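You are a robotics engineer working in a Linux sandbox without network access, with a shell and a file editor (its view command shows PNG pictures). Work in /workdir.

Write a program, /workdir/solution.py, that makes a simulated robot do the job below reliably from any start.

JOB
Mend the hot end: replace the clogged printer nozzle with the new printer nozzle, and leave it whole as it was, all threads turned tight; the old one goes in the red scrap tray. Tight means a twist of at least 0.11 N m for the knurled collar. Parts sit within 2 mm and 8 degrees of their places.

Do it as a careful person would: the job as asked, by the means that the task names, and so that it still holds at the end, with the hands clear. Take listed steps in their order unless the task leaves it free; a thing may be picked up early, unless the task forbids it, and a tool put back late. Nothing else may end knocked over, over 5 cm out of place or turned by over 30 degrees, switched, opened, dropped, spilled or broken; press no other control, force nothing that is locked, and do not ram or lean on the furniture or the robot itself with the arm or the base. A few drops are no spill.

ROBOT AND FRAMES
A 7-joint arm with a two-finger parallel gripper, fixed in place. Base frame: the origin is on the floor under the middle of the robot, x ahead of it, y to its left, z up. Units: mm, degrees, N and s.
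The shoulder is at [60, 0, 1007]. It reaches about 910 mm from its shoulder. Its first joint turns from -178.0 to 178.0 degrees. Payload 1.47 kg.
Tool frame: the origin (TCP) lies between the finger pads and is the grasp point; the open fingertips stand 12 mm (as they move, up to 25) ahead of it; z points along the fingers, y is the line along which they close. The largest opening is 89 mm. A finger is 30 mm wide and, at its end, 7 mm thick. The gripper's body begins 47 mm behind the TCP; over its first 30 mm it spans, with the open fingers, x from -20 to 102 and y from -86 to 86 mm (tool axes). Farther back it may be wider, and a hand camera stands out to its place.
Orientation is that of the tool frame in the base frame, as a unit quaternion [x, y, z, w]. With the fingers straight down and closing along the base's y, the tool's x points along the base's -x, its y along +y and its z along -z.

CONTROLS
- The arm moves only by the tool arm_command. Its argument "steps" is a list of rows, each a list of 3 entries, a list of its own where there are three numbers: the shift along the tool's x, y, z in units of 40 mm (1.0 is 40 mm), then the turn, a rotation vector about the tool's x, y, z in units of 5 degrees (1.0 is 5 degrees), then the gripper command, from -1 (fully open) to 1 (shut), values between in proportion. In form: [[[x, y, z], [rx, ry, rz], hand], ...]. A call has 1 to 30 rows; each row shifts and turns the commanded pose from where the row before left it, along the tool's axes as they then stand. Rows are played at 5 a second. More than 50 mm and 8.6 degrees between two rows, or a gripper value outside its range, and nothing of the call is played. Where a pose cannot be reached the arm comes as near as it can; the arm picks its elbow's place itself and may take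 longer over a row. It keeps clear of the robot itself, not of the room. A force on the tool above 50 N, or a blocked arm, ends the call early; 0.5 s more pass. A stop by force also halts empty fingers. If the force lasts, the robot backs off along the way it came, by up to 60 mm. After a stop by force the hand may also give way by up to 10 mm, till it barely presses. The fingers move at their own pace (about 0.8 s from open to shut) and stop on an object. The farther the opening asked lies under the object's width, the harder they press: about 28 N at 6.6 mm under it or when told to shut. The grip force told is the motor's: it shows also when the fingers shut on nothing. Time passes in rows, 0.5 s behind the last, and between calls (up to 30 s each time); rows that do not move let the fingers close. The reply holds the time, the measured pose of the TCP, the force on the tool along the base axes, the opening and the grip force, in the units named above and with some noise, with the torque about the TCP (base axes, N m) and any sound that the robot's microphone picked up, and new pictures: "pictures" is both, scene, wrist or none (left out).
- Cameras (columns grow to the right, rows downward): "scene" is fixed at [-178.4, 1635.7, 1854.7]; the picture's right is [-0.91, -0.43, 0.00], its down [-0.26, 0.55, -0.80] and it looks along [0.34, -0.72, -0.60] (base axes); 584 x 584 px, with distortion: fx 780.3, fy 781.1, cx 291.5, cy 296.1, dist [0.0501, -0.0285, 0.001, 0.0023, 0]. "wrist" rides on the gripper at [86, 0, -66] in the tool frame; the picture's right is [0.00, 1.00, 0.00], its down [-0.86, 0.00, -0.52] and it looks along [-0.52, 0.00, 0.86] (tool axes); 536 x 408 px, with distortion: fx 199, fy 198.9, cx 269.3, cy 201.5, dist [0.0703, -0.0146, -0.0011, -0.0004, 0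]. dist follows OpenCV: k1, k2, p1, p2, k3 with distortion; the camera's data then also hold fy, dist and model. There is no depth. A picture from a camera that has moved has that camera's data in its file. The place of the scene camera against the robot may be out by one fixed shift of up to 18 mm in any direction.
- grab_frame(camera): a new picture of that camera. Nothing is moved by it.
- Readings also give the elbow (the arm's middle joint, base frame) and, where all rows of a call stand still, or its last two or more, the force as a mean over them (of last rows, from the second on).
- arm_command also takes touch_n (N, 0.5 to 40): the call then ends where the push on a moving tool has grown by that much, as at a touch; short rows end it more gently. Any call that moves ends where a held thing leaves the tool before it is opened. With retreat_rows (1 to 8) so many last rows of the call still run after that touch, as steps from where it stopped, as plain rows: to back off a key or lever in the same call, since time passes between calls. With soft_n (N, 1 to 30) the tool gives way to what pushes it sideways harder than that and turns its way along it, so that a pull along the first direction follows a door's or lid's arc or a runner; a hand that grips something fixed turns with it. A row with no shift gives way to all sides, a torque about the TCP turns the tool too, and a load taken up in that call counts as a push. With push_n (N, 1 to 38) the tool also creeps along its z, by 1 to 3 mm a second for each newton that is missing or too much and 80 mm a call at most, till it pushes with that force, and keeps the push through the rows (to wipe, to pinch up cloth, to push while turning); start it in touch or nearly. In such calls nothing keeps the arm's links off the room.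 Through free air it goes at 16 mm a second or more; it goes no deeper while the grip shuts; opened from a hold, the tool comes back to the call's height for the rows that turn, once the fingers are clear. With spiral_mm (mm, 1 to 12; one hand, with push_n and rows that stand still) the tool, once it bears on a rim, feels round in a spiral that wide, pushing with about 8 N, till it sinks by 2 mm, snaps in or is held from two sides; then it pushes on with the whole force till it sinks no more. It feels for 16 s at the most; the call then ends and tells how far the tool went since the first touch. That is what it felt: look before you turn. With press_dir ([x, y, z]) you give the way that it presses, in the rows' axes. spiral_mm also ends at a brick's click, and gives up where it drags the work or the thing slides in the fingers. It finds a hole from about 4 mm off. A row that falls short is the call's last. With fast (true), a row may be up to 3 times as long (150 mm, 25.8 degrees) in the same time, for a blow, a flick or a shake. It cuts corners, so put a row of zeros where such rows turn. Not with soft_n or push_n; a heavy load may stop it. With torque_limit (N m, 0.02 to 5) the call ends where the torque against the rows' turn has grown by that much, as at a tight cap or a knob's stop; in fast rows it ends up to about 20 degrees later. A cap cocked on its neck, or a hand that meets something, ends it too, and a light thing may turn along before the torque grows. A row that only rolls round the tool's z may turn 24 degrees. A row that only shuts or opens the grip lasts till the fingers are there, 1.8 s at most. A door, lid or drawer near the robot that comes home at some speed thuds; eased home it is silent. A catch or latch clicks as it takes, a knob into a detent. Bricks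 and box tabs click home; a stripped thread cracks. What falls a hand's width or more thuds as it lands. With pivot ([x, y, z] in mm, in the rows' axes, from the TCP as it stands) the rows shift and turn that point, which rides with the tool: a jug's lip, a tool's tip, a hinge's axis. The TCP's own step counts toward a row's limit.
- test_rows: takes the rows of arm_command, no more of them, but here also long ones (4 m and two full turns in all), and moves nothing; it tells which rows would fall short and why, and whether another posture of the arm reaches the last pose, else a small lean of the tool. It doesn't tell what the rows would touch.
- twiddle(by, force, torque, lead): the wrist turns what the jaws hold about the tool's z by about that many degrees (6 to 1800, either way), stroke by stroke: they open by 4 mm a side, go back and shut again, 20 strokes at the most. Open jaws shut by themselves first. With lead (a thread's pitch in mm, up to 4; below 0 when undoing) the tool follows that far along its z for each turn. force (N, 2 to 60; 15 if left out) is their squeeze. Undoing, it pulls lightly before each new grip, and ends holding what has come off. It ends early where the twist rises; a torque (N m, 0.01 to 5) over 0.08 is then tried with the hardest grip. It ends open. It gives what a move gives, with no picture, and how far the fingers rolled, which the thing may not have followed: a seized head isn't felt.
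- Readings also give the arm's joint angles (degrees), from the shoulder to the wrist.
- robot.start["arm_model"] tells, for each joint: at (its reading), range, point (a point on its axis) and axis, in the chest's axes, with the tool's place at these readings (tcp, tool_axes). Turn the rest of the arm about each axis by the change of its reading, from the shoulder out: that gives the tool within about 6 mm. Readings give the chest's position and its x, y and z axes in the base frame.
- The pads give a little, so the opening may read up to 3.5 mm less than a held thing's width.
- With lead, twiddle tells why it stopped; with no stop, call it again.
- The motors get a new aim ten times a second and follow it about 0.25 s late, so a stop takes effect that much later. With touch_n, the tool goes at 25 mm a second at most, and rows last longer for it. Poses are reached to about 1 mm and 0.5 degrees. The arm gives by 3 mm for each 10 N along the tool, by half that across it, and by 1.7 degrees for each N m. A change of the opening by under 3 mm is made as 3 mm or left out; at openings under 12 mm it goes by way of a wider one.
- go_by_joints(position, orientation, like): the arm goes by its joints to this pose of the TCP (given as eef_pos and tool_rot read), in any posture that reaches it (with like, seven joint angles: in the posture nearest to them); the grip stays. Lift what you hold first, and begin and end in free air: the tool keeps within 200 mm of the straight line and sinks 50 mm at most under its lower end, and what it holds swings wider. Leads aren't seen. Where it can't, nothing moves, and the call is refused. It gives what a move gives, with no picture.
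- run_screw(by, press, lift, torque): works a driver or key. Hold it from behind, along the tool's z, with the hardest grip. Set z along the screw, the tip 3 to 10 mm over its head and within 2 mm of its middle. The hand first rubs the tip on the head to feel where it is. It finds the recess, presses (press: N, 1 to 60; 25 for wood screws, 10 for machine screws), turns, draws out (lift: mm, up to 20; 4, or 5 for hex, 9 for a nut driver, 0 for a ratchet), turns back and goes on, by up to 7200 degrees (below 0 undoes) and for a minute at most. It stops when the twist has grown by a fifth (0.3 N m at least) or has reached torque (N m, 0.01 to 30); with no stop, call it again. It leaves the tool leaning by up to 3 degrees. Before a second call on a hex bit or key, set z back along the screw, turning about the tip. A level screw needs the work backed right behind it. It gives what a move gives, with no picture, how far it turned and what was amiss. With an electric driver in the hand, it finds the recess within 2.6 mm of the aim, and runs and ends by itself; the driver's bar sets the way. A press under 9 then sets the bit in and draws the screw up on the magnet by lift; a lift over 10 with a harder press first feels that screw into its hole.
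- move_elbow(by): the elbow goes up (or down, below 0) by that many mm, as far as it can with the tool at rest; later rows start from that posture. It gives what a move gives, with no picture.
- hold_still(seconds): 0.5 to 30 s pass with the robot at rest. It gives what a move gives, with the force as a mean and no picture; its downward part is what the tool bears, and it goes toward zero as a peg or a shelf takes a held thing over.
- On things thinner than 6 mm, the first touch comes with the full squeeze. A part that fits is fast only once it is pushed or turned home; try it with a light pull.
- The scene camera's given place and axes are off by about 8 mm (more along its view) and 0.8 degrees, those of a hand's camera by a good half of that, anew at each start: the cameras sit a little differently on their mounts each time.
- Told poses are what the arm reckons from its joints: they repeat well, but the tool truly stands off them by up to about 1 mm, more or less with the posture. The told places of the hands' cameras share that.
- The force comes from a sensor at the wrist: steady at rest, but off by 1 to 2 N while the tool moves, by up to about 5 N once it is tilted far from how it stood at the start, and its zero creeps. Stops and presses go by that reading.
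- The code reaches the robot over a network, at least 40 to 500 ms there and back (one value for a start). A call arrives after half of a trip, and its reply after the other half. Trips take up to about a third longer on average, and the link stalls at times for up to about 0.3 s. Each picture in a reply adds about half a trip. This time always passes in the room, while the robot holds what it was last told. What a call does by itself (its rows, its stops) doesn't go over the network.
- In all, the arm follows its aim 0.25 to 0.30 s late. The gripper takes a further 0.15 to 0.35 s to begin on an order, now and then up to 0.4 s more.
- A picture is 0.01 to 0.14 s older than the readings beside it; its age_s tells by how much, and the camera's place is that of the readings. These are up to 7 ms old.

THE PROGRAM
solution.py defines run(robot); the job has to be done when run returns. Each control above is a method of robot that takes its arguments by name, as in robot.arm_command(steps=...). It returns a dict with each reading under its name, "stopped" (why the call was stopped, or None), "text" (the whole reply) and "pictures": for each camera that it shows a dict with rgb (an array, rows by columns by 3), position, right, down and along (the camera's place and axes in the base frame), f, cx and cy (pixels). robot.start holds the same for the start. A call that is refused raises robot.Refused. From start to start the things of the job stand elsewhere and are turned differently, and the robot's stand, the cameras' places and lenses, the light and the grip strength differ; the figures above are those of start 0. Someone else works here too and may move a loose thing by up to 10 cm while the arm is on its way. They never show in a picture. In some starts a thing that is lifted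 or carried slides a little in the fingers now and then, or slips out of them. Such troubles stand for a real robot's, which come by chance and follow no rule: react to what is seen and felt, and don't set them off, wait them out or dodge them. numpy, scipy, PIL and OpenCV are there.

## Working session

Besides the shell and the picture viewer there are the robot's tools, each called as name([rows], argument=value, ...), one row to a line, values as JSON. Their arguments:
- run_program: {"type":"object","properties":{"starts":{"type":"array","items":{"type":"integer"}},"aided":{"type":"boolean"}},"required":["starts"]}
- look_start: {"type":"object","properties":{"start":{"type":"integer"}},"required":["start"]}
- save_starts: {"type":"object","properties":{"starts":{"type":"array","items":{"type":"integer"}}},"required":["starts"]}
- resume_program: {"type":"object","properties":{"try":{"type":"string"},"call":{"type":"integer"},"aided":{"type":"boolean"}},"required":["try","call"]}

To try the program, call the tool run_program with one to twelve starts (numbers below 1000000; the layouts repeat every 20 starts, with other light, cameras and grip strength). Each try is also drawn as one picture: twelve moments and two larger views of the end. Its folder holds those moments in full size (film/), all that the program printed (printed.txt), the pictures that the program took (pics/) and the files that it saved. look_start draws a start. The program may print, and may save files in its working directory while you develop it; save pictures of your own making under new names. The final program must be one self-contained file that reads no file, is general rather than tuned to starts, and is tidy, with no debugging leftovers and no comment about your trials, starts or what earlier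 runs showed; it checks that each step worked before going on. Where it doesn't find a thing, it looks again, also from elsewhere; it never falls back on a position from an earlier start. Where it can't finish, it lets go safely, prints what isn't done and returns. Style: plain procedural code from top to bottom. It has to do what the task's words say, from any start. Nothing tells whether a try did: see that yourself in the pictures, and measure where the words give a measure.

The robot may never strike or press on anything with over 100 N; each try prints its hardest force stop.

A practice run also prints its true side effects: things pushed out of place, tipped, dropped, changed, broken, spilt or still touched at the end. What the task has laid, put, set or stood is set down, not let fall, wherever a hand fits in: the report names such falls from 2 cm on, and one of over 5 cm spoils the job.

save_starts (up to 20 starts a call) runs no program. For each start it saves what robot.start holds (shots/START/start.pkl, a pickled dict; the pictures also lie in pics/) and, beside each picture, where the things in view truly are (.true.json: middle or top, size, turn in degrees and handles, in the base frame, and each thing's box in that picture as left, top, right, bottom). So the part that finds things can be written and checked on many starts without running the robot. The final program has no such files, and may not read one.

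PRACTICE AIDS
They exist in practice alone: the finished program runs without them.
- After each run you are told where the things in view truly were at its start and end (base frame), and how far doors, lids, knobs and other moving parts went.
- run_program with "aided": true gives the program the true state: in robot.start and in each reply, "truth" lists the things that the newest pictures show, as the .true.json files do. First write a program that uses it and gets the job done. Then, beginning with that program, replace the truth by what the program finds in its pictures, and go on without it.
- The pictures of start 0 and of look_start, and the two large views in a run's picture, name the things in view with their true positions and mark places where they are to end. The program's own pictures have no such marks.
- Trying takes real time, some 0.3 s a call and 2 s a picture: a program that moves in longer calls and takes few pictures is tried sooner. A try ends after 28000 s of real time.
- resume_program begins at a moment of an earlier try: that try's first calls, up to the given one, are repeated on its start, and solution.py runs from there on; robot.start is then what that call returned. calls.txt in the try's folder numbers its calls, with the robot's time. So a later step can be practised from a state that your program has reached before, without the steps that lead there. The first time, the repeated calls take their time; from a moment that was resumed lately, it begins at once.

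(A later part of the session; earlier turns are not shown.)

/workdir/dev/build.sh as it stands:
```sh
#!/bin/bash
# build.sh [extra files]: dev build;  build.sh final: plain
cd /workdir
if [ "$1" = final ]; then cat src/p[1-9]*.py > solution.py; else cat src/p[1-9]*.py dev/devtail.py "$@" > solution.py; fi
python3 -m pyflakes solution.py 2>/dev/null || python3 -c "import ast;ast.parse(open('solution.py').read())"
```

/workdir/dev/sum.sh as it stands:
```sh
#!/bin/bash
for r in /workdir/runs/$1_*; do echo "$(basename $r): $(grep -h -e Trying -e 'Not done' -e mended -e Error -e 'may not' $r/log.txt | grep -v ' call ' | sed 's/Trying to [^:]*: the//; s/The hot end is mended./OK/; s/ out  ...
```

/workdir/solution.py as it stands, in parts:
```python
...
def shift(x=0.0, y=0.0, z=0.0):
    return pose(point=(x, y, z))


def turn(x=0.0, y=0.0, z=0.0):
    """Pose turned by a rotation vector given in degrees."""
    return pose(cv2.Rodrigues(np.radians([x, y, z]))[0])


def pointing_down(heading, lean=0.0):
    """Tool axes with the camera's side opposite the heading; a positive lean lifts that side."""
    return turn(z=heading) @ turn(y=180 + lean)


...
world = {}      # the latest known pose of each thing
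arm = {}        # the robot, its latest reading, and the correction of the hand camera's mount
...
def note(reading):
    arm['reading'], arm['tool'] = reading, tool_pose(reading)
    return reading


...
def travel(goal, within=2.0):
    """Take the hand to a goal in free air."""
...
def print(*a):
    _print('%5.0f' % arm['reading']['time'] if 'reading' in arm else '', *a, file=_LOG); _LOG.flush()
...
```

run_program(starts=[103,116,121,122,123,127,133,138], aided=false)

```text
start 103: the program ran to its end; ended at 589 s after 206 calls; force stops 0; side effects: none; picture: runs/062_start103/film.png
truly, at the start (base frame, mm): new printer nozzle middle [506.0, 177.0, 756.0], turned 8.0 degrees; blue silicone sock middle [460.0, 300.0, 791.0], turned -90.0 degrees; orange cooling duct middle [460.0, 300.0, 798.0], turned -90.0 degrees; clogged printer nozzle middle [460.0, 300.0, 793.0], turned -90.0 degrees; red scrap tray top [351.0, 134.0, 734.0], turned -126.0 degrees; red scrap tray middle [351.0, 134.0, 741.0], turned -126.0 degrees; control unit leaflet middle [681.0, 115.0, 863.0], turned 90.0 degrees
truly, at the end (base frame, mm): new printer nozzle middle [460.0, 300.0, 793.0], turned 8.0 degrees; blue silicone sock middle [460.0, 300.0, 791.0], turned -88.0 degrees; orange cooling duct middle [460.0, 300.0, 798.0], turned -90.0 degrees; clogged printer nozzle middle [355.0, 133.0, 743.0], turned -157.0 degrees; red scrap tray top [351.0, 134.0, 734.0], turned -126.0 degrees; red scrap tray middle [351.0, 134.0, 741.0], turned -126.0 degrees; control unit leaflet middle [681.0, 115.0, 863.0], turned 90.0 degrees; yellow axle pin middle [361.0, -274.0, 745.0], turned -90.0 degrees; yellow axle pin middle [361.0, -320.0, 745.0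], turned -90.0 degrees; pin board middle [360.0, -320.0, 736.0], turned -90.0 degrees

start 116: the program ran to its end; ended at 549 s after 216 calls; force stops 0; side effects: none; picture: runs/062_start116/film.png
truly, at the start (base frame, mm): new printer nozzle middle [251.0, 478.0, 756.0], turned -169.0 degrees; blue silicone sock middle [410.0, 500.0, 791.0], turned -90.0 degrees; orange cooling duct middle [410.0, 500.0, 798.0], turned -90.0 degrees; clogged printer nozzle middle [410.0, 500.0, 793.0], turned -90.0 degrees; red scrap tray top [308.0, 294.0, 734.0], turned -120.0 degrees; control unit leaflet middle [631.0, 315.0, 863.0], turned 90.0 degrees; red scrap tray middle [308.0, 294.0, 741.0], turned -120.0 degrees; skate bearing middle [420.0, -52.0, 750.0], turned -146.0 degrees; stepper driver middle [809.0, 316.0, 749.0], turned 90.0 degrees; stepper driver middle [809.0, 272.0, 749.0], turned 90.0 degrees
truly, at the end (base frame, mm): new printer nozzle middle [410.0, 500.0, 793.0], turned -169.0 degrees; blue silicone sock middle [410.0, 500.0, 791.0], turned -92.0 degrees; orange cooling duct middle [410.0, 500.0, 798.0], turned -90.0 degrees; clogged printer nozzle middle [308.0, 308.0, 742.0], turned -108.0 degrees; red scrap tray top [309.0, 297.0, 734.0], turned -121.0 degrees; red scrap tray middle [309.0, 297.0, 741.0], turned -121.0 degrees; control unit leaflet middle [631.0, 315.0, 863.0], turned 90.0 degrees; bearing stand middle [420.0, -120.0, 741.0], turned -90.0 degrees

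start 121: the program ran to its end; ended at 737 s after 291 calls; force stops 0; side effects: none; picture: runs/062_start121/film.png
truly, at the start (base frame, mm): new printer nozzle middle [123.0, 607.0, 756.0], turned -60.0 degrees; blue silicone sock middle [290.0, 573.0, 791.0], turned -45.0 degrees; orange cooling duct middle [290.0, 573.0, 798.0], turned -45.0 degrees; clogged printer nozzle middle [290.0, 573.0, 793.0], turned -45.0 degrees; red scrap tray top [414.0, 300.0, 734.0], turned -41.0 degrees
truly, at the end (base frame, mm): new printer nozzle middle [290.0, 573.0, 793.0], turned -59.0 degrees; blue silicone sock middle [289.0, 573.0, 791.0], turned -36.0 degrees; orange cooling duct middle [290.0, 573.0, 798.0], turned -45.0 degrees; clogged printer nozzle middle [417.0, 295.0, 743.0], turned 80.0 degrees; red scrap tray top [414.0, 300.0, 734.0], turned -41.0 degrees; red scrap tray middle [414.0, 300.0, 741.0], turned -41.0 degrees; skate bearing middle [687.0, 190.0, 750.0], turned -101.0 degrees; pin board middle [658.0, 64.0, 736.0], turned -45.0 degrees; bearing stand middle [735.0, 141.0, 741.0], turned -45.0 degrees; control unit leaflet middle [577.0, 598.0, 863.0], turned 135.0 degrees; turntable leaflet middle [879.0, 293.0, 863.0], turned -45.0 degrees

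start 122: the program ran to its end; ended at 566 s after 212 calls; force stops 0; side effects: none; picture: runs/062_start122/film.png
truly, at the start (base frame, mm): new printer nozzle middle [36.0, 774.0, 756.0], turned -121.0 degrees; blue silicone sock middle [43.0, 679.0, 791.0], turned -45.0 degrees; orange cooling duct middle [43.0, 679.0, 798.0], turned -45.0 degrees; clogged printer nozzle middle [43.0, 679.0, 793.0], turned -45.0 degrees; red scrap tray top [214.0, 480.0, 734.0], turned -43.0 degrees; skate bearing middle [440.0, 295.0, 750.0], turned -101.0 degrees; yellow axle pin middle [378.0, 203.0, 745.0], turned -45.0 degrees; skate bearing middle [472.0, 263.0, 750.0], turned -101.0 degrees; yellow axle pin middle [411.0, 170.0, 745.0], turned -45.0 degrees; pin board middle [410.0, 170.0, 736.0], turned -45.0 degrees; bearing stand middle [488.0, 247.0, 741.0], turned -45.0 degrees; skate bearing middle [505.0, 230.0, 750.0], turned -102.0 degrees; red scrap tray middle [214.0, 480.0, 741.0], turned -43.0 degrees; yellow axle pin middle [443.0, 137.0, 745.0], turned -45.0 degrees; skate bearing middle [536.0, 199.0, 751.0], turned -45.0 degrees; turntable leaflet middle [632.0, 398.0, 863.0], turned -45.0 degrees
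truly, at the end (base frame, mm): new printer nozzle middle [43.0, 679.0, 793.0], turned -106.0 degrees; blue silicone sock middle [42.0, 679.0, 791.0], turned -51.0 degrees; orange cooling duct middle [43.0, 679.0, 798.0], turned -45.0 degrees; clogged printer nozzle middle [217.0, 479.0, 743.0], turned -135.0 degrees; red scrap tray top [214.0, 480.0, 734.0], turned -43.0 degrees; red scrap tray middle [214.0, 480.0, 741.0], turned -43.0 degrees; skate bearing middle [440.0, 295.0, 750.0], turned -101.0 degrees; control unit leaflet middle [330.0, 704.0, 863.0], turned 135.0 degrees; yellow axle pin middle [378.0, 203.0, 745.0], turned -45.0 degrees; bearing stand middle [488.0, 247.0, 741.0], turned -45.0 degrees; yellow axle pin middle [411.0, 170.0, 745.0], turned -45.0 degrees; pin board middle [410.0, 170.0, 736.0], turned -45.0 degrees; skate bearing middle [505.0, 230.0, 750.0], turned -102.0 degrees; turntable leaflet middle [632.0, 398.0, 863.0], turned -45.0 degrees; yellow axle pin middle [443.0, 137.0, 745.0], turned -45.0 degrees; skate bearing middle [536.0, 199.0, 751.0], turned -45.0 degrees

start 123: the program ran to its end; ended at 600 s after 231 calls; force stops 0; side effects: none; picture: runs/062_start123/film.png
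truly, at the start (base frame, mm): new printer nozzle middle [506.0, 177.0, 756.0], turned 8.0 degrees; blue silicone sock middle [460.0, 300.0, 791.0], turned -90.0 degrees; orange cooling duct middle [460.0, 300.0, 798.0], turned -90.0 degrees; clogged printer nozzle middle [460.0, 300.0, 793.0], turned -90.0 degrees; red scrap tray top [351.0, 134.0, 734.0], turned -126.0 degrees; red scrap tray middle [351.0, 134.0, 741.0], turned -126.0 degrees; control unit leaflet middle [681.0, 115.0, 863.0], turned 90.0 degrees
truly, at the end (base frame, mm): new printer nozzle middle [460.0, 300.0, 793.0], turned 10.0 degrees; blue silicone sock middle [460.0, 300.0, 791.0], turned -89.0 degrees; orange cooling duct middle [460.0, 300.0, 798.0], turned -90.0 degrees; clogged printer nozzle middle [341.0, 115.0, 743.0], turned 50.0 degrees; red scrap tray top [351.0, 134.0, 734.0], turned -126.0 degrees; red scrap tray middle [351.0, 134.0, 741.0], turned -126.0 degrees; control unit leaflet middle [681.0, 115.0, 863.0], turned 90.0 degrees; skate bearing middle [470.0, -252.0, 750.0], turned -146.0 degrees; yellow axle pin middle [361.0, -274.0, 745.0], turned -90.0 degrees; skate bearing middle [470.0, -298.0, 750.0], turned -146.0 degrees; yellow axle pin middle [361.0, -320.0, 745.0], turned -90.0 degrees; pin board middle [360.0, -320.0, 736.0], turned -90.0 degrees; bearing stand middle [470.0, -320.0, 741.0], turned -90.0 degrees

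start 127: the program ran to its end; ended at 518 s after 203 calls; force stops 0; side effects: none; picture: runs/062_start127/film.png
truly, at the start (base frame, mm): new printer nozzle middle [423.0, 384.0, 756.0], turned -67.0 degrees; blue silicone sock middle [460.0, 300.0, 791.0], turned -90.0 degrees; orange cooling duct middle [460.0, 300.0, 798.0], turned -90.0 degrees; clogged printer nozzle middle [460.0, 300.0, 793.0], turned -90.0 degrees; red scrap tray top [455.0, 119.0, 734.0], turned -65.0 degrees; nozzle stand middle [470.0, 560.0, 748.0], turned -90.0 degrees
truly, at the end (base frame, mm): new printer nozzle middle [460.0, 300.0, 793.0], turned -67.0 degrees; blue silicone sock middle [461.0, 300.0, 791.0], turned -82.0 degrees; orange cooling duct middle [460.0, 300.0, 798.0], turned -90.0 degrees; clogged printer nozzle middle [455.0, 116.0, 743.0], turned 36.0 degrees; red scrap tray top [455.0, 119.0, 734.0], turned -65.0 degrees; red scrap tray middle [455.0, 119.0, 741.0], turned -65.0 degrees; control unit leaflet middle [681.0, 115.0, 863.0], turned 90.0 degrees; yellow axle pin middle [361.0, -274.0, 745.0], turned -90.0 degrees; skate bearing middle [470.0, -298.0, 750.0], turned -146.0 degrees; bearing stand middle [470.0, -320.0, 741.0], turned -90.0 degrees; yellow axle pin middle [361.0, -320.0, 745.0], turned -90.0 degrees; pin board middle [360.0, -320.0, 736.0], turned -90.0 degrees; stepper driver middle [859.0, 72.0, 749.0], turned 90.0 degrees; stepper driver middle [859.0, 28.0, 749.0], turned 90.0 degrees; stepper driver middle [859.0, -16.0, 749.0], turned 90.0 degrees; turntable leaflet middle [679.0, -315.0, 863.0], turned -90.0 degrees

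start 133: the program ran to its end; ended at 568 s after 212 calls; force stops 0; side effects: none; picture: runs/062_start133/film.png
truly, at the start (base frame, mm): new printer nozzle middle [177.0, 678.0, 756.0], turned 14.0 degrees; blue silicone sock middle [290.0, 573.0, 791.0], turned -45.0 degrees; orange cooling duct middle [290.0, 573.0, 798.0], turned -45.0 degrees; clogged printer nozzle middle [290.0, 573.0, 793.0], turned -45.0 degrees; red scrap tray top [449.0, 390.0, 734.0], turned -37.0 degrees; red scrap tray middle [449.0, 390.0, 741.0], turned -37.0 degrees; yellow axle pin middle [625.0, 96.0, 745.0], turned -45.0 degrees
truly, at the end (base frame, mm): new printer nozzle middle [290.0, 573.0, 793.0], turned 15.0 degrees; blue silicone sock middle [290.0, 573.0, 791.0], turned -41.0 degrees; orange cooling duct middle [290.0, 573.0, 798.0], turned -45.0 degrees; clogged printer nozzle middle [453.0, 386.0, 743.0], turned 131.0 degrees; red scrap tray top [449.0, 390.0, 734.0], turned -37.0 degrees; red scrap tray middle [449.0, 390.0, 741.0], turned -37.0 degrees; control unit leaflet middle [577.0, 598.0, 863.0], turned 135.0 degrees; skate bearing middle [687.0, 189.0, 750.0], turned -101.0 degrees; yellow axle pin middle [625.0, 96.0, 745.0], turned -45.0 degrees; skate bearing middle [720.0, 157.0, 750.0], turned -101.0 degrees; bearing stand middle [735.0, 141.0, 741.0], turned -45.0 degrees; yellow axle pin middle [658.0, 64.0, 745.0], turned -45.0 degrees; pin board middle [658.0, 63.0, 736.0], turned -45.0 degrees; skate bearing middle [752.0, 124.0, 750.0], turned -102.0 degrees; turntable leaflet middle [879.0, 292.0, 863.0], turned -45.0 degrees; yellow axle pin middle [690.0, 31.0, 745.0], turned -45.0 degrees

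start 138: the program ran to its end; ended at 581 s after 209 calls; force stops 0; side effects: none; picture: runs/062_start138/film.png
truly, at the start (base frame, mm): new printer nozzle middle [599.0, -28.0, 756.0], turned -157.0 degrees; blue silicone sock middle [608.0, -113.0, 791.0], turned -135.0 degrees; orange cooling duct middle [608.0, -113.0, 798.0], turned -135.0 degrees; clogged printer nozzle middle [608.0, -113.0, 793.0], turned -135.0 degrees; red scrap tray top [419.0, -168.0, 734.0], turned -170.0 degrees; red scrap tray middle [419.0, -168.0, 741.0], turned -170.0 degrees
truly, at the end (base frame, mm): new printer nozzle middle [608.0, -113.0, 793.0], turned -156.0 degrees; blue silicone sock middle [609.0, -113.0, 791.0], turned -132.0 degrees; orange cooling duct middle [608.0, -113.0, 798.0], turned -135.0 degrees; clogged printer nozzle middle [420.0, -175.0, 743.0], turned -68.0 degrees; red scrap tray top [419.0, -168.0, 734.0], turned -170.0 degrees; red scrap tray middle [419.0, -168.0, 741.0], turned -170.0 degrees; control unit leaflet middle [634.0, -400.0, 863.0], turned 45.0 degrees
```

```bash
cd /workdir && dev/sum.sh 062; for r in runs/062_*; do echo "$(basename $r): tray $(grep -h 'in tray' $r/log.txt | sed 's/.*in tray \[(\([0-9.]*\),.*/\1/' | tr '\n' ' ') seat $(grep -h '^ *[0-9]* feel_for_seat' $r/log.txt | grep -c True)/$(grep -hc '^ *[0-9]* feel_for_seat' $r/log.txt) snap $(grep -h 'press_on' $r/log.txt | grep -c snap:\\\|heard) tight $(grep -h '^ *[0-9]* twist_collar' $r/log.txt | grep -c 'torque asked for') short $(grep -h 'drive<' $r/log.txt | grep -c 'out of reach')"; done; grep -h -A9 'see_in_hand old nozzle' runs/062_start116/log.txt | cut -c1-210
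```

```text
062_start103:  582 OK;
062_start116:  542 OK;
062_start121:  244 collar slipped; 730 OK;
062_start122:  560 OK;
062_start123:  337 collar is not where it was.; 594 OK;
062_start127:  512 OK;
062_start133:  561 OK;
062_start138:  574 OK;
062_start103: tray 0.71 0.74  seat 4/4 snap 1 tight 1 short 0
062_start116: tray 0.74 0.82  seat 4/4 snap 1 tight 1 short 0
062_start121: tray 0.84 0.76  seat 4/4 snap 1 tight 1 short 0
062_start122: tray 0.86 0.85  seat 4/4 snap 1 tight 1 short 0
062_start123: tray 0.74 0.75  seat 4/4 snap 1 tight 1 short 0
062_start127: tray 0.76 0.73  seat 4/4 snap 1 tight 1 short 0
062_start133: tray 0.61 0.62  seat 4/5 snap 1 tight 1 short 0
062_start138: tray 0.79 0.78  seat 4/4 snap 1 tight 1 short 0
  265 see_in_hand old nozzle 0.61 [0. 0. 0.] 0
  265 refit tray True 0.93 [0.8 1.6 0.3]
  265   call 92 drive<move<set_down<scrap 4 {'touch_n': 6} [ 192.  -129.9   41. ] F [0.06, 0.27, 1.27] gap 12.1 27.9 
  267   call 93 drive<lower<set_down<scrap 11 {'touch_n': 2.5} [ 191.3 -128.9   35.2] F [-0.1, 0.5, 1.8] gap 12.1 27.4 stopped in row 5: the force on the tool changed by as much as was asked; the commanded pose
  269   call 94 drive<lower<set_down<scrap 8 {'touch_n': 2.5} [ 191.3 -129.2   35.2] F [-0.1, 0.4, 1.9] gap 12.1 27.8 stopped in row 2: the force on the tool changed by as much as was asked; the commanded pose 
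  270   call 95 set_gap<let_go<set_down<scrap 1  [ 191.4 -129.2   35.3] F [0.06, 0.33, 1.91] gap 33.7 0.0 
  271   call 96 drive<move<let_go<set_down 6  [ 192.5 -129.3   71.9] F [0.15, 0.53, 1.41] gap 33.7 0.2 
  273   call 98 drive<travel<look_at<lookouts 30  [ 197.8 -102.8  170.3] F [-0.14, 0.11, 0.02] gap 33.7 0.1 
  280   call 99 snap<snap<look_at<lookouts 1  [ 197.8 -102.8  170.3] F [-0.09, 0.21, 0.01] gap 33.7 0.1 
  281   pic 19 look_at<lookouts
```

```bash
cd /workdir && grep -h -B1 -A1 'feel_for_seat .* False' runs/062_start133/log.txt | cut -c1-260; dev/build.sh final && cp solution.py solution_final_candidate.py && cat >> solution.py <<'EOF'


def run(robot):
    class P:
        Refused = robot.Refused
        def __getattr__(s, n):
            def call(**k):
                r = getattr(robot, n)(**k)
                if n != 'test_rows':
                    print(n, len(k.get('steps', [])), r['eef_pos'], 'short' if 'out of reach' in r['text'] else '')
                return r
            return call
    note(robot.start)
    arm.update(robot=P(), grip=-1.0, held=None, heading=-90.0, failed=[], shoulder=np.array([60.0, 0, 1007]))
    world['mount'] = shift(460, 300, 730) @ turn(z=-90)
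    travel(shift(487, -218, 840) @ pointing_down(30), within=5)
EOF
```

```text
  487   call 173 feel_for_seat<g<insert<put_on 5 {'push_n': 5, 'spiral_mm': 3, 'press_dir': [0.0007614007775880383, -0.0018485451949315894, 0.9999980015727625]} [ 1.  -3.3 87.8] F [0.32, -0.69, 4.59] gap 76.3 27.1 the tool went since the first touch: [1.5, -2.
  504 feel_for_seat duct False 7.1 [-2. -4.]
  504   call 174 drive<move<insert<put_on 9  [  0.3  -5.4 122.5] F [0.12, -0.41, -0.67] gap 76.3 27.1 
```

resume_program(try="044_start103", call=323)

```text
start 103: the program ran to its end; ended at 1001 s after 6 calls; force stops 1, the hardest at 50 N; side effects: none; picture: runs/063_start103/film.png
truly, at the start (base frame, mm): new printer nozzle middle [506.0, 177.0, 756.0], turned 8.0 degrees; blue silicone sock middle [460.0, 300.0, 791.0], turned -90.0 degrees; orange cooling duct middle [460.0, 300.0, 798.0], turned -90.0 degrees; clogged printer nozzle middle [460.0, 300.0, 793.0], turned -90.0 degrees; red scrap tray top [351.0, 134.0, 734.0], turned -126.0 degrees; red scrap tray middle [351.0, 134.0, 741.0], turned -126.0 degrees; control unit leaflet middle [681.0, 115.0, 863.0], turned 90.0 degrees
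truly, at the end (base frame, mm): new printer nozzle middle [506.0, 177.0, 756.0], turned 8.0 degrees; blue silicone sock middle [341.0, 300.0, 744.0], turned -87.0 degrees; knurled collar middle [311.0, 401.0, 736.0], turned -87.0 degrees; orange cooling duct middle [410.0, 431.0, 748.0], turned -90.0 degrees; clogged printer nozzle middle [349.0, 126.0, 743.0], turned 49.0 degrees; red scrap tray top [354.0, 134.0, 734.0], turned -125.0 degrees; skate bearing middle [470.0, -252.0, 750.0], turned -146.0 degrees; skate bearing middle [470.0, -298.0, 750.0], turned -146.0 degrees; bearing stand middle [470.0, -320.0, 741.0], turned -90.0 degrees; skate bearing middle [470.0, -344.0, 750.0], turned -147.0 degrees; yellow axle pin middle [361.0, -274.0, 745.0], turned -90.0 degrees; skate bearing middle [470.0, -388.0, 751.0], turned -90.0 degrees; yellow axle pin middle [361.0, -320.0, 745.0], turned -90.0 degrees; pin board middle [360.0, -320.0, 736.0], turned -90.0 degrees; turntable leaflet middle [679.0, -315.0, 863.0], turned -90.0 degrees; yellow axle pin middle [361.0, -366.0, 745.0], turned -90.0 degrees
arm_command 30 [327.0, 299.9, 841.3] 
arm_command 30 [328.1, 299.3, 841.1] short
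arm_command 28 [486.8, -217.4, 839.0] 
move_elbow 0 [487.1, -217.3, 839.7] short
```

```bash
cd /workdir && dev/build.sh final && cmp solution.py solution_final_candidate.py && awk 'length > 120' solution.py | wc -l && grep -c '^def run' solution.py && grep -n -i -e 'open(' -e 'truth' -e 'pickle' -e 'imwrite' solution.py; md5sum solution.py
```

```text
0
1
4abb0d2fecf25241d5fa1c3c5fba57d0  solution.py
```

run_program(starts=[140,144,145,146,149,150,151,152,154,155,157,159], aided=false)

```text
start 140: the program ran to its end; ended at 568 s after 212 calls; force stops 0; side effects: none; picture: runs/064_start140/film.png
truly, at the start (base frame, mm): new printer nozzle middle [347.0, 767.0, 756.0], turned -55.0 degrees; blue silicone sock middle [460.0, 400.0, 791.0], turned -90.0 degrees; orange cooling duct middle [460.0, 400.0, 798.0], turned -90.0 degrees; clogged printer nozzle middle [460.0, 400.0, 793.0], turned -90.0 degrees; red scrap tray top [407.0, 117.0, 734.0], turned -99.0 degrees
truly, at the end (base frame, mm): new printer nozzle middle [460.0, 400.0, 793.0], turned -25.0 degrees; blue silicone sock middle [460.0, 400.0, 791.0], turned -90.0 degrees; orange cooling duct middle [460.0, 400.0, 798.0], turned -90.0 degrees; clogged printer nozzle middle [410.0, 110.0, 743.0], turned 155.0 degrees; red scrap tray top [407.0, 117.0, 734.0], turned -99.0 degrees; red scrap tray middle [407.0, 117.0, 741.0], turned -99.0 degrees; yellow axle pin middle [361.0, -174.0, 745.0], turned -90.0 degrees; skate bearing middle [470.0, -198.0, 750.0], turned -146.0 degrees; control unit leaflet middle [681.0, 215.0, 863.0], turned 90.0 degrees; yellow axle pin middle [361.0, -220.0, 745.0], turned -90.0 degrees; bearing stand middle [470.0, -220.0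, 741.0], turned -90.0 degrees; pin board middle [360.0, -220.0, 736.0], turned -90.0 degrees; skate bearing middle [470.0, -244.0, 750.0], turned -147.0 degrees; yellow axle pin middle [361.0, -266.0, 745.0], turned -90.0 degrees; skate bearing middle [470.0, -288.0, 751.0], turned -90.0 degrees; turntable leaflet middle [679.0, -215.0, 863.0], turned -90.0 degrees
The hot end is mended.

start 144: the program ran to its end; ended at 543 s after 208 calls; force stops 0; side effects: none; picture: runs/064_start144/film.png
truly, at the start (base frame, mm): new printer nozzle middle [488.0, 504.0, 756.0], turned 48.0 degrees; blue silicone sock middle [560.0, 350.0, 791.0], turned -90.0 degrees; orange cooling duct middle [560.0, 350.0, 798.0], turned -90.0 degrees; clogged printer nozzle middle [560.0, 350.0, 793.0], turned -90.0 degrees; red scrap tray top [571.0, 141.0, 734.0], turned -112.0 degrees; red scrap tray middle [571.0, 141.0, 741.0], turned -112.0 degrees
truly, at the end (base frame, mm): new printer nozzle middle [560.0, 350.0, 793.0], turned 48.0 degrees; blue silicone sock middle [560.0, 350.0, 791.0], turned -90.0 degrees; orange cooling duct middle [560.0, 350.0, 798.0], turned -90.0 degrees; clogged printer nozzle middle [570.0, 135.0, 743.0], turned 75.0 degrees; red scrap tray top [571.0, 141.0, 734.0], turned -112.0 degrees; red scrap tray middle [571.0, 141.0, 741.0], turned -112.0 degrees; control unit leaflet middle [781.0, 165.0, 863.0], turned 90.0 degrees; skate bearing middle [570.0, -202.0, 750.0], turned -146.0 degrees; yellow axle pin middle [461.0, -224.0, 745.0], turned -90.0 degrees; bearing stand middle [570.0, -270.0, 741.0], turned -90.0 degrees; yellow axle pin middle [461.0, -270.0, 745.0], turned -90.0 degrees; pin board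 middle [460.0, -270.0, 736.0], turned -90.0 degrees; stepper driver middle [959.0, 78.0, 749.0], turned 90.0 degrees; stepper driver middle [959.0, 122.0, 749.0], turned 90.0 degrees; stepper driver middle [959.0, 34.0, 749.0], turned 90.0 degrees; turntable leaflet middle [779.0, -265.0, 863.0], turned -90.0 degrees
The hot end is mended.

start 145: the program ran to its end; ended at 640 s after 236 calls; force stops 0; side effects: none; picture: runs/064_start145/film.png
truly, at the start (base frame, mm): new printer nozzle middle [576.0, 496.0, 756.0], turned 75.0 degrees; blue silicone sock middle [573.0, 361.0, 791.0], turned -45.0 degrees; orange cooling duct middle [573.0, 361.0, 798.0], turned -45.0 degrees; clogged printer nozzle middle [573.0, 361.0, 793.0], turned -45.0 degrees; red scrap tray top [689.0, 210.0, 734.0], turned -76.0 degrees; red scrap tray middle [689.0, 210.0, 741.0], turned -76.0 degrees; nozzle stand middle [396.0, 551.0, 748.0], turned -45.0 degrees
truly, at the end (base frame, mm): new printer nozzle middle [573.0, 360.0, 793.0], turned 136.0 degrees; blue silicone sock middle [573.0, 360.0, 791.0], turned -44.0 degrees; orange cooling duct middle [573.0, 361.0, 798.0], turned -45.0 degrees; clogged printer nozzle middle [684.0, 211.0, 743.0], turned -167.0 degrees; red scrap tray top [689.0, 210.0, 734.0], turned -76.0 degrees; red scrap tray middle [689.0, 210.0, 741.0], turned -76.0 degrees; control unit leaflet middle [860.0, 386.0, 863.0], turned 135.0 degrees; nozzle stand middle [396.0, 551.0, 748.0], turned -45.0 degrees; skate bearing middle [970.0, -23.0, 750.0], turned -101.0 degrees; stepper driver middle [985.0, 512.0, 749.0], turned 135.0 degrees; hot end leaflet middle [586.0, 686.0, 850.0], turned -45.0 degrees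; stepper driver middle [1016.0, 481.0, 749.0], turned 135.0 degrees
Trying to put on the sock: the sock is not where it was.
The hot end is mended.

start 146: the program ran to its end; ended at 546 s after 208 calls; force stops 0; side effects: none; picture: runs/064_start146/film.png
truly, at the start (base frame, mm): new printer nozzle middle [286.0, 481.0, 756.0], turned -85.0 degrees; blue silicone sock middle [410.0, 350.0, 791.0], turned -90.0 degrees; orange cooling duct middle [410.0, 350.0, 798.0], turned -90.0 degrees; clogged printer nozzle middle [410.0, 350.0, 793.0], turned -90.0 degrees; red scrap tray top [280.0, 103.0, 734.0], turned -101.0 degrees; nozzle stand middle [420.0, 610.0, 748.0], turned -90.0 degrees
truly, at the end (base frame, mm): new printer nozzle middle [410.0, 350.0, 793.0], turned -84.0 degrees; blue silicone sock middle [409.0, 350.0, 791.0], turned -89.0 degrees; orange cooling duct middle [410.0, 350.0, 798.0], turned -90.0 degrees; clogged printer nozzle middle [268.0, 105.0, 742.0], turned 170.0 degrees; red scrap tray top [280.0, 103.0, 734.0], turned -101.0 degrees; red scrap tray middle [280.0, 103.0, 741.0], turned -101.0 degrees; control unit leaflet middle [631.0, 165.0, 863.0], turned 90.0 degrees; skate bearing middle [420.0, -202.0, 750.0], turned -146.0 degrees; yellow axle pin middle [311.0, -224.0, 745.0], turned -90.0 degrees; skate bearing middle [420.0, -248.0, 750.0], turned -146.0 degrees; pin board middle [310.0, -270.0, 736.0], turned -90.0 degrees; bearing stand middle [420.0, -270.0, 741.0], turned -90.0 degrees; skate bearing middle [420.0, -294.0, 750.0], turned -147.0 degrees
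The hot end is mended.

start 149: the program ran to its end; ended at 932 s after 374 calls; force stops 0; side effects: none; picture: runs/064_start149/film.png
truly, at the start (base frame, mm): new printer nozzle middle [77.0, 427.0, 756.0], turned -32.0 degrees; blue silicone sock middle [148.0, 573.0, 791.0], turned -45.0 degrees; orange cooling duct middle [148.0, 573.0, 798.0], turned -45.0 degrees; clogged printer nozzle middle [148.0, 573.0, 793.0], turned -45.0 degrees; red scrap tray top [254.0, 327.0, 734.0], turned -17.0 degrees; skate bearing middle [546.0, 190.0, 750.0], turned -101.0 degrees; red scrap tray middle [254.0, 327.0, 741.0], turned -17.0 degrees; control unit leaflet middle [436.0, 598.0, 863.0], turned 135.0 degrees; skate bearing middle [578.0, 157.0, 750.0], turned -101.0 degrees; yellow axle pin middle [484.0, 97.0, 745.0], turned -45.0 degrees; turntable leaflet middle [738.0, 293.0, 863.0], turned -45.0 degrees; bearing stand middle [594.0, 141.0, 741.0], turned -45.0 degrees; skate bearing middle [611.0, 124.0, 750.0], turned -102.0 degrees; yellow axle pin middle [517.0, 64.0, 745.0], turned -45.0 degrees; pin board middle [516.0, 64.0, 736.0], turned -45.0 degrees; skate bearing middle [642.0, 93.0, 751.0], turned -45.0 degrees
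truly, at the end (base frame, mm): new printer nozzle middle [148.0, 573.0, 793.0], turned -32.0 degrees; blue silicone sock middle [148.0, 572.0, 791.0], turned -43.0 degrees; orange cooling duct middle [148.0, 573.0, 798.0], turned 135.0 degrees; clogged printer nozzle middle [258.0, 324.0, 743.0], turned 95.0 degrees; red scrap tray top [254.0, 327.0, 734.0], turned -17.0 degrees; red scrap tray middle [254.0, 327.0, 741.0], turned -17.0 degrees; control unit leaflet middle [436.0, 598.0, 863.0], turned 135.0 degrees; pin board middle [516.0, 64.0, 736.0], turned -45.0 degrees; turntable leaflet middle [738.0, 293.0, 863.0], turned -45.0 degrees
Trying to take off the duct: the duct slipped out of the fingers.
Trying to screw the collar tight: the collar is not where it was.
Trying to screw the collar tight: the collar slipped out of the fingers.
The hot end is mended.

start 150: the program ran to its end; ended at 554 s after 209 calls; force stops 0; side effects: none; picture: runs/064_start150/film.png
truly, at the start (base frame, mm): new printer nozzle middle [200.0, 512.0, 756.0], turned -167.0 degrees; blue silicone sock middle [290.0, 431.0, 791.0], turned -45.0 degrees; orange cooling duct middle [290.0, 431.0, 798.0], turned -45.0 degrees; clogged printer nozzle middle [290.0, 431.0, 793.0], turned -45.0 degrees; red scrap tray top [449.0, 215.0, 734.0], turned -36.0 degrees; red scrap tray middle [449.0, 215.0, 741.0], turned -36.0 degrees
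truly, at the end (base frame, mm): new printer nozzle middle [290.0, 431.0, 793.0], turned -167.0 degrees; blue silicone sock middle [290.0, 431.0, 791.0], turned -43.0 degrees; orange cooling duct middle [290.0, 431.0, 798.0], turned -45.0 degrees; clogged printer nozzle middle [448.0, 203.0, 743.0], turned 60.0 degrees; red scrap tray top [449.0, 215.0, 734.0], turned -36.0 degrees; red scrap tray middle [449.0, 215.0, 741.0], turned -36.0 degrees; skate bearing middle [687.0, 48.0, 750.0], turned -101.0 degrees; yellow axle pin middle [625.0, -45.0, 745.0], turned -45.0 degrees; control unit leaflet middle [577.0, 457.0, 863.0], turned 135.0 degrees; skate bearing middle [720.0, 15.0, 750.0], turned -101.0 degrees; yellow axle pin middle [658.0, -78.0, 745.0], turned -45.0 degrees; bearing stand middle [735.0, 0.0, 741.0], turned -45.0 degrees; pin board middle [658.0, -78.0, 736.0], turned -45.0 degrees; skate bearing middle [752.0, -17.0, 750.0], turned -102.0 degrees; yellow axle pin middle [690.0, -110.0, 745.0], turned -45.0 degrees; turntable leaflet middle [879.0, 151.0, 863.0], turned -45.0 degrees
The hot end is mended.

start 151: the program ran to its end; ended at 623 s after 241 calls; force stops 0; side effects: none; picture: runs/064_start151/film.png
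truly, at the start (base frame, mm): new printer nozzle middle [499.0, 439.0, 756.0], turned 0.0 degrees; blue silicone sock middle [460.0, 350.0, 791.0], turned -90.0 degrees; orange cooling duct middle [460.0, 350.0, 798.0], turned -90.0 degrees; clogged printer nozzle middle [460.0, 350.0, 793.0], turned -90.0 degrees; red scrap tray top [343.0, 160.0, 734.0], turned -59.0 degrees; control unit leaflet middle [681.0, 165.0, 863.0], turned 90.0 degrees; red scrap tray middle [343.0, 160.0, 741.0], turned -59.0 degrees; hot end leaflet middle [675.0, 586.0, 850.0], turned -88.0 degrees
truly, at the end (base frame, mm): new printer nozzle middle [460.0, 350.0, 793.0], turned 0.0 degrees; blue silicone sock middle [459.0, 350.0, 791.0], turned -91.0 degrees; orange cooling duct middle [460.0, 350.0, 798.0], turned -90.0 degrees; clogged printer nozzle middle [343.0, 155.0, 743.0], turned 98.0 degrees; red scrap tray top [343.0, 160.0, 734.0], turned -59.0 degrees; red scrap tray middle [343.0, 160.0, 741.0], turned -59.0 degrees; control unit leaflet middle [681.0, 165.0, 863.0], turned 90.0 degrees; pin board middle [360.0, -270.0, 736.0], turned -90.0 degrees
Trying to unscrew the collar: the collar slipped out of the fingers.
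The hot end is mended.

start 152: the program ran to its end; ended at 575 s after 214 calls; force stops 0; side effects: none; picture: runs/064_start152/film.png
truly, at the start (base frame, mm): new printer nozzle middle [10.0, 548.0, 756.0], turned -146.0 degrees; blue silicone sock middle [150.0, 560.0, 791.0], turned 0.0 degrees; orange cooling duct middle [150.0, 560.0, 798.0], turned 0.0 degrees; clogged printer nozzle middle [150.0, 560.0, 793.0], turned 0.0 degrees; red scrap tray top [431.0, 482.0, 734.0], turned 17.0 degrees; nozzle stand middle [-110.0, 570.0, 748.0], turned 0.0 degrees; hot end leaflet middle [-75.0, 797.0, 850.0], turned -2.0 degrees
truly, at the end (base frame, mm): new printer nozzle middle [150.0, 560.0, 793.0], turned -148.0 degrees; blue silicone sock middle [150.0, 560.0, 791.0], turned 4.0 degrees; orange cooling duct middle [150.0, 560.0, 798.0], turned 0.0 degrees; clogged printer nozzle middle [428.0, 478.0, 743.0], turned -110.0 degrees; red scrap tray top [431.0, 482.0, 734.0], turned 17.0 degrees; red scrap tray middle [431.0, 482.0, 741.0], turned 17.0 degrees; control unit leaflet middle [335.0, 781.0, 863.0], turned -180.0 degrees; skate bearing middle [702.0, 570.0, 750.0], turned -56.0 degrees; yellow axle pin middle [724.0, 461.0, 745.0], turned 0.0 degrees; yellow axle pin middle [770.0, 461.0, 745.0], turned 0.0 degrees; pin board middle [770.0, 460.0, 736.0], turned 0.0 degrees; bearing stand middle [770.0, 570.0, 741.0], turned 0.0 degrees
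The hot end is mended.

start 154: the program ran to its end; ended at 691 s after 243 calls; force stops 0; side effects: none; picture: runs/064_start154/film.png
truly, at the start (base frame, mm): new printer nozzle middle [532.0, -394.0, 756.0], turned 125.0 degrees; blue silicone sock middle [350.0, -460.0, 791.0], turned 180.0 degrees; orange cooling duct middle [350.0, -460.0, 798.0], turned 180.0 degrees; clogged printer nozzle middle [350.0, -460.0, 793.0], turned 180.0 degrees; red scrap tray top [49.0, -423.0, 734.0], turned -169.0 degrees; red scrap tray middle [49.0, -423.0, 741.0], turned -169.0 degrees; control unit leaflet middle [165.0, -681.0, 863.0], turned 0.0 degrees
truly, at the end (base frame, mm): new printer nozzle middle [350.0, -460.0, 793.0], turned 125.0 degrees; blue silicone sock middle [350.0, -459.0, 791.0], turned 61.0 degrees; orange cooling duct middle [350.0, -460.0, 798.0], turned 180.0 degrees; clogged printer nozzle middle [43.0, -409.0, 742.0], turned -73.0 degrees; red scrap tray top [49.0, -423.0, 734.0], turned -169.0 degrees; red scrap tray middle [49.0, -423.0, 741.0], turned -169.0 degrees; skate bearing middle [-202.0, -470.0, 750.0], turned 124.0 degrees; yellow axle pin middle [-224.0, -360.0, 745.0], turned 180.0 degrees; skate bearing middle [-248.0, -470.0, 750.0], turned 124.0 degrees; bearing stand middle [-270.0, -470.0, 741.0], turned 180.0 degrees; yellow axle pin middle [-270.0, -360.0, 745.0], turned 180.0 degrees; pin board middle [-270.0, -360.0, 736.0], turned 180.0 degrees; control unit leaflet middle [165.0, -681.0, 863.0], turned 0.0 degrees; yellow axle pin middle [-316.0, -360.0, 745.0], turned 180.0 degrees; turntable leaflet middle [-265.0, -679.0, 863.0], turned 180.0 degrees
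Trying to put on the sock: the sock slipped out of the fingers.
The hot end is mended.

start 155: the program ran to its end; ended at 577 s after 227 calls; force stops 0; side effects: none; picture: runs/064_start155/film.png
truly, at the start (base frame, mm): new printer nozzle middle [439.0, -358.0, 756.0], turned 113.0 degrees; blue silicone sock middle [350.0, -460.0, 791.0], turned 180.0 degrees; orange cooling duct middle [350.0, -460.0, 798.0], turned 180.0 degrees; clogged printer nozzle middle [350.0, -460.0, 793.0], turned 180.0 degrees; red scrap tray top [152.0, -404.0, 734.0], turned 160.0 degrees; red scrap tray middle [152.0, -404.0, 741.0], turned 160.0 degrees; control unit leaflet middle [165.0, -681.0, 863.0], turned 0.0 degrees; skate bearing middle [-202.0, -470.0, 750.0], turned 124.0 degrees; yellow axle pin middle [-224.0, -360.0, 745.0], turned 180.0 degrees
truly, at the end (base frame, mm): new printer nozzle middle [350.0, -460.0, 793.0], turned 113.0 degrees; blue silicone sock middle [351.0, -460.0, 791.0], turned 179.0 degrees; orange cooling duct middle [350.0, -460.0, 798.0], turned 180.0 degrees; clogged printer nozzle middle [155.0, -405.0, 743.0], turned -48.0 degrees; red scrap tray top [152.0, -404.0, 734.0], turned 160.0 degrees; red scrap tray middle [152.0, -404.0, 741.0], turned 160.0 degrees; control unit leaflet middle [165.0, -681.0, 863.0], turned 0.0 degrees; yellow axle pin middle [-224.0, -360.0, 745.0], turned 180.0 degrees; skate bearing middle [-248.0, -470.0, 750.0], turned 124.0 degrees; yellow axle pin middle [-270.0, -360.0, 745.0], turned 180.0 degrees; pin board middle [-270.0, -360.0, 736.0], turned 180.0 degrees; bearing stand middle [-270.0, -470.0, 741.0], turned 180.0 degrees; yellow axle pin middle [-316.0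, -360.0, 745.0], turned 180.0 degrees
Trying to press on the duct: the duct is not where it was.
The hot end is mended.

start 157: the program ran to its end; ended at 592 s after 229 calls; force stops 0; side effects: none; picture: runs/064_start157/film.png
truly, at the start (base frame, mm): new printer nozzle middle [458.0, -423.0, 756.0], turned -32.0 degrees; blue silicone sock middle [350.0, -460.0, 791.0], turned 180.0 degrees; orange cooling duct middle [350.0, -460.0, 798.0], turned 180.0 degrees; clogged printer nozzle middle [350.0, -460.0, 793.0], turned 180.0 degrees; red scrap tray top [70.0, -353.0, 734.0], turned -146.0 degrees; control unit leaflet middle [165.0, -681.0, 863.0], turned 0.0 degrees; red scrap tray middle [70.0, -353.0, 741.0], turned -146.0 degrees
truly, at the end (base frame, mm): new printer nozzle middle [350.0, -460.0, 793.0], turned -32.0 degrees; blue silicone sock middle [350.0, -461.0, 791.0], turned 174.0 degrees; orange cooling duct middle [350.0, -460.0, 798.0], turned 180.0 degrees; clogged printer nozzle middle [65.0, -352.0, 743.0], turned -43.0 degrees; red scrap tray top [70.0, -353.0, 734.0], turned -146.0 degrees; red scrap tray middle [70.0, -353.0, 741.0], turned -146.0 degrees; bearing stand middle [-270.0, -470.0, 741.0], turned 180.0 degrees; control unit leaflet middle [165.0, -681.0, 863.0], turned 0.0 degrees; turntable leaflet middle [-265.0, -679.0, 863.0], turned 180.0 degrees
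Trying to put on the sock: the sock is not where it was.
The hot end is mended.

start 159: the program ran to its end; ended at 694 s after 270 calls; force stops 0; side effects: none; picture: runs/064_start159/film.png
truly, at the start (base frame, mm): new printer nozzle middle [493.0, 293.0, 756.0], turned 12.0 degrees; blue silicone sock middle [410.0, 400.0, 791.0], turned -90.0 degrees; orange cooling duct middle [410.0, 400.0, 798.0], turned -90.0 degrees; clogged printer nozzle middle [410.0, 400.0, 793.0], turned -90.0 degrees; red scrap tray top [338.0, 90.0, 734.0], turned -118.0 degrees
truly, at the end (base frame, mm): new printer nozzle middle [410.0, 400.0, 793.0], turned -52.0 degrees; blue silicone sock middle [410.0, 400.0, 791.0], turned -165.0 degrees; orange cooling duct middle [410.0, 400.0, 798.0], turned -90.0 degrees; clogged printer nozzle middle [348.0, 80.0, 743.0], turned -28.0 degrees; red scrap tray top [338.0, 90.0, 734.0], turned -118.0 degrees; red scrap tray middle [338.0, 90.0, 741.0], turned -118.0 degrees; skate bearing middle [420.0, -152.0, 750.0], turned -146.0 degrees; yellow axle pin middle [311.0, -174.0, 745.0], turned -90.0 degrees; skate bearing middle [420.0, -198.0, 750.0], turned -146.0 degrees; bearing stand middle [420.0, -220.0, 741.0], turned -90.0 degrees; yellow axle pin middle [311.0, -220.0, 745.0], turned -90.0 degrees; pin board middle [310.0, -220.0, 736.0], turned -90.0 degrees; control unit leaflet middle [631.0, 215.0, 863.0], turned 90.0 degrees; yellow axle pin middle [311.0, -266.0, 745.0], turned -90.0 degrees; turntable leaflet middle [629.0, -215.0, 863.0], turned -90.0 degrees
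Trying to unscrew the collar: the collar slipped out of the fingers.
Trying to screw the collar tight: the collar slipped out of the fingers.
Trying to put on the sock: the sock slipped out of the fingers.
The hot end is mended.
```

```bash
cd /workdir && md5sum solution.py solution_final_candidate.py && wc -l solution.py && python3 -c "import ast;ast.parse(open('solution.py').read());print('parses')" && grep -nE "open\(|np\.load|pickle|imwrite|\.save\(|truth|imread" solution.py | head; ls; ls -d */ | head -50
```

```text
4abb0d2fecf25241d5fa1c3c5fba57d0  solution.py
4abb0d2fecf25241d5fa1c3c5fba57d0  solution_final_candidate.py
1522 solution.py
parses
dev
pics
runs
shots
solution.py
solution_final_044.py
solution_final_candidate.py
src
src_044
start0
dev/
pics/
runs/
shots/
src/
src_044/
start0/
```

```bash
cd /workdir && find . -maxdepth 3 -name "*064*" | head -30
```

```text
./runs/064_start150
./runs/064_start155
./runs/064_start154
./runs/064_start149
./runs/064_start140
./runs/064_start159
./runs/064_start146
./runs/064_start157
./runs/064_start151
./runs/064_start145
./runs/064_start152
./runs/064_start144
```

```bash
cd /workdir && ls runs/064_start149 runs/064_start149/film && for s in 140 144 145 146 149 150 151 152 154 155 157 159; do echo "== $s"; cat runs/064_start$s/printed.txt | tail -25; done
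```

```text
runs/064_start149:
calls.txt
film
film.png
pics
printed.txt
solution.py

runs/064_start149/film:
00_0s.png
01_20s.png
02_58s.png
03_89s.png
04_114s.png
05_175s.png
06_219s.png
07_378s.png
08_476s.png
09_592s.png
10_877s.png
11_932s.png
== 140
The hot end is mended.
== 144
The hot end is mended.
== 145
Trying to put on the sock: the sock is not where it was.
The hot end is mended.
== 146
The hot end is mended.
== 149
Trying to take off the duct: the duct slipped out of the fingers.
Trying to screw the collar tight: the collar is not where it was.
Trying to screw the collar tight: the collar slipped out of the fingers.
The hot end is mended.
== 150
The hot end is mended.
== 151
Trying to unscrew the collar: the collar slipped out of the fingers.
The hot end is mended.
== 152
The hot end is mended.
== 154
Trying to put on the sock: the sock slipped out of the fingers.
The hot end is mended.
== 155
Trying to press on the duct: the duct is not where it was.
The hot end is mended.
== 157
Trying to put on the sock: the sock is not where it was.
The hot end is mended.
== 159
Trying to unscrew the collar: the collar slipped out of the fingers.
Trying to screw the collar tight: the collar slipped out of the fingers.
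Trying to put on the sock: the sock slipped out of the fingers.
The hot end is mended.
```

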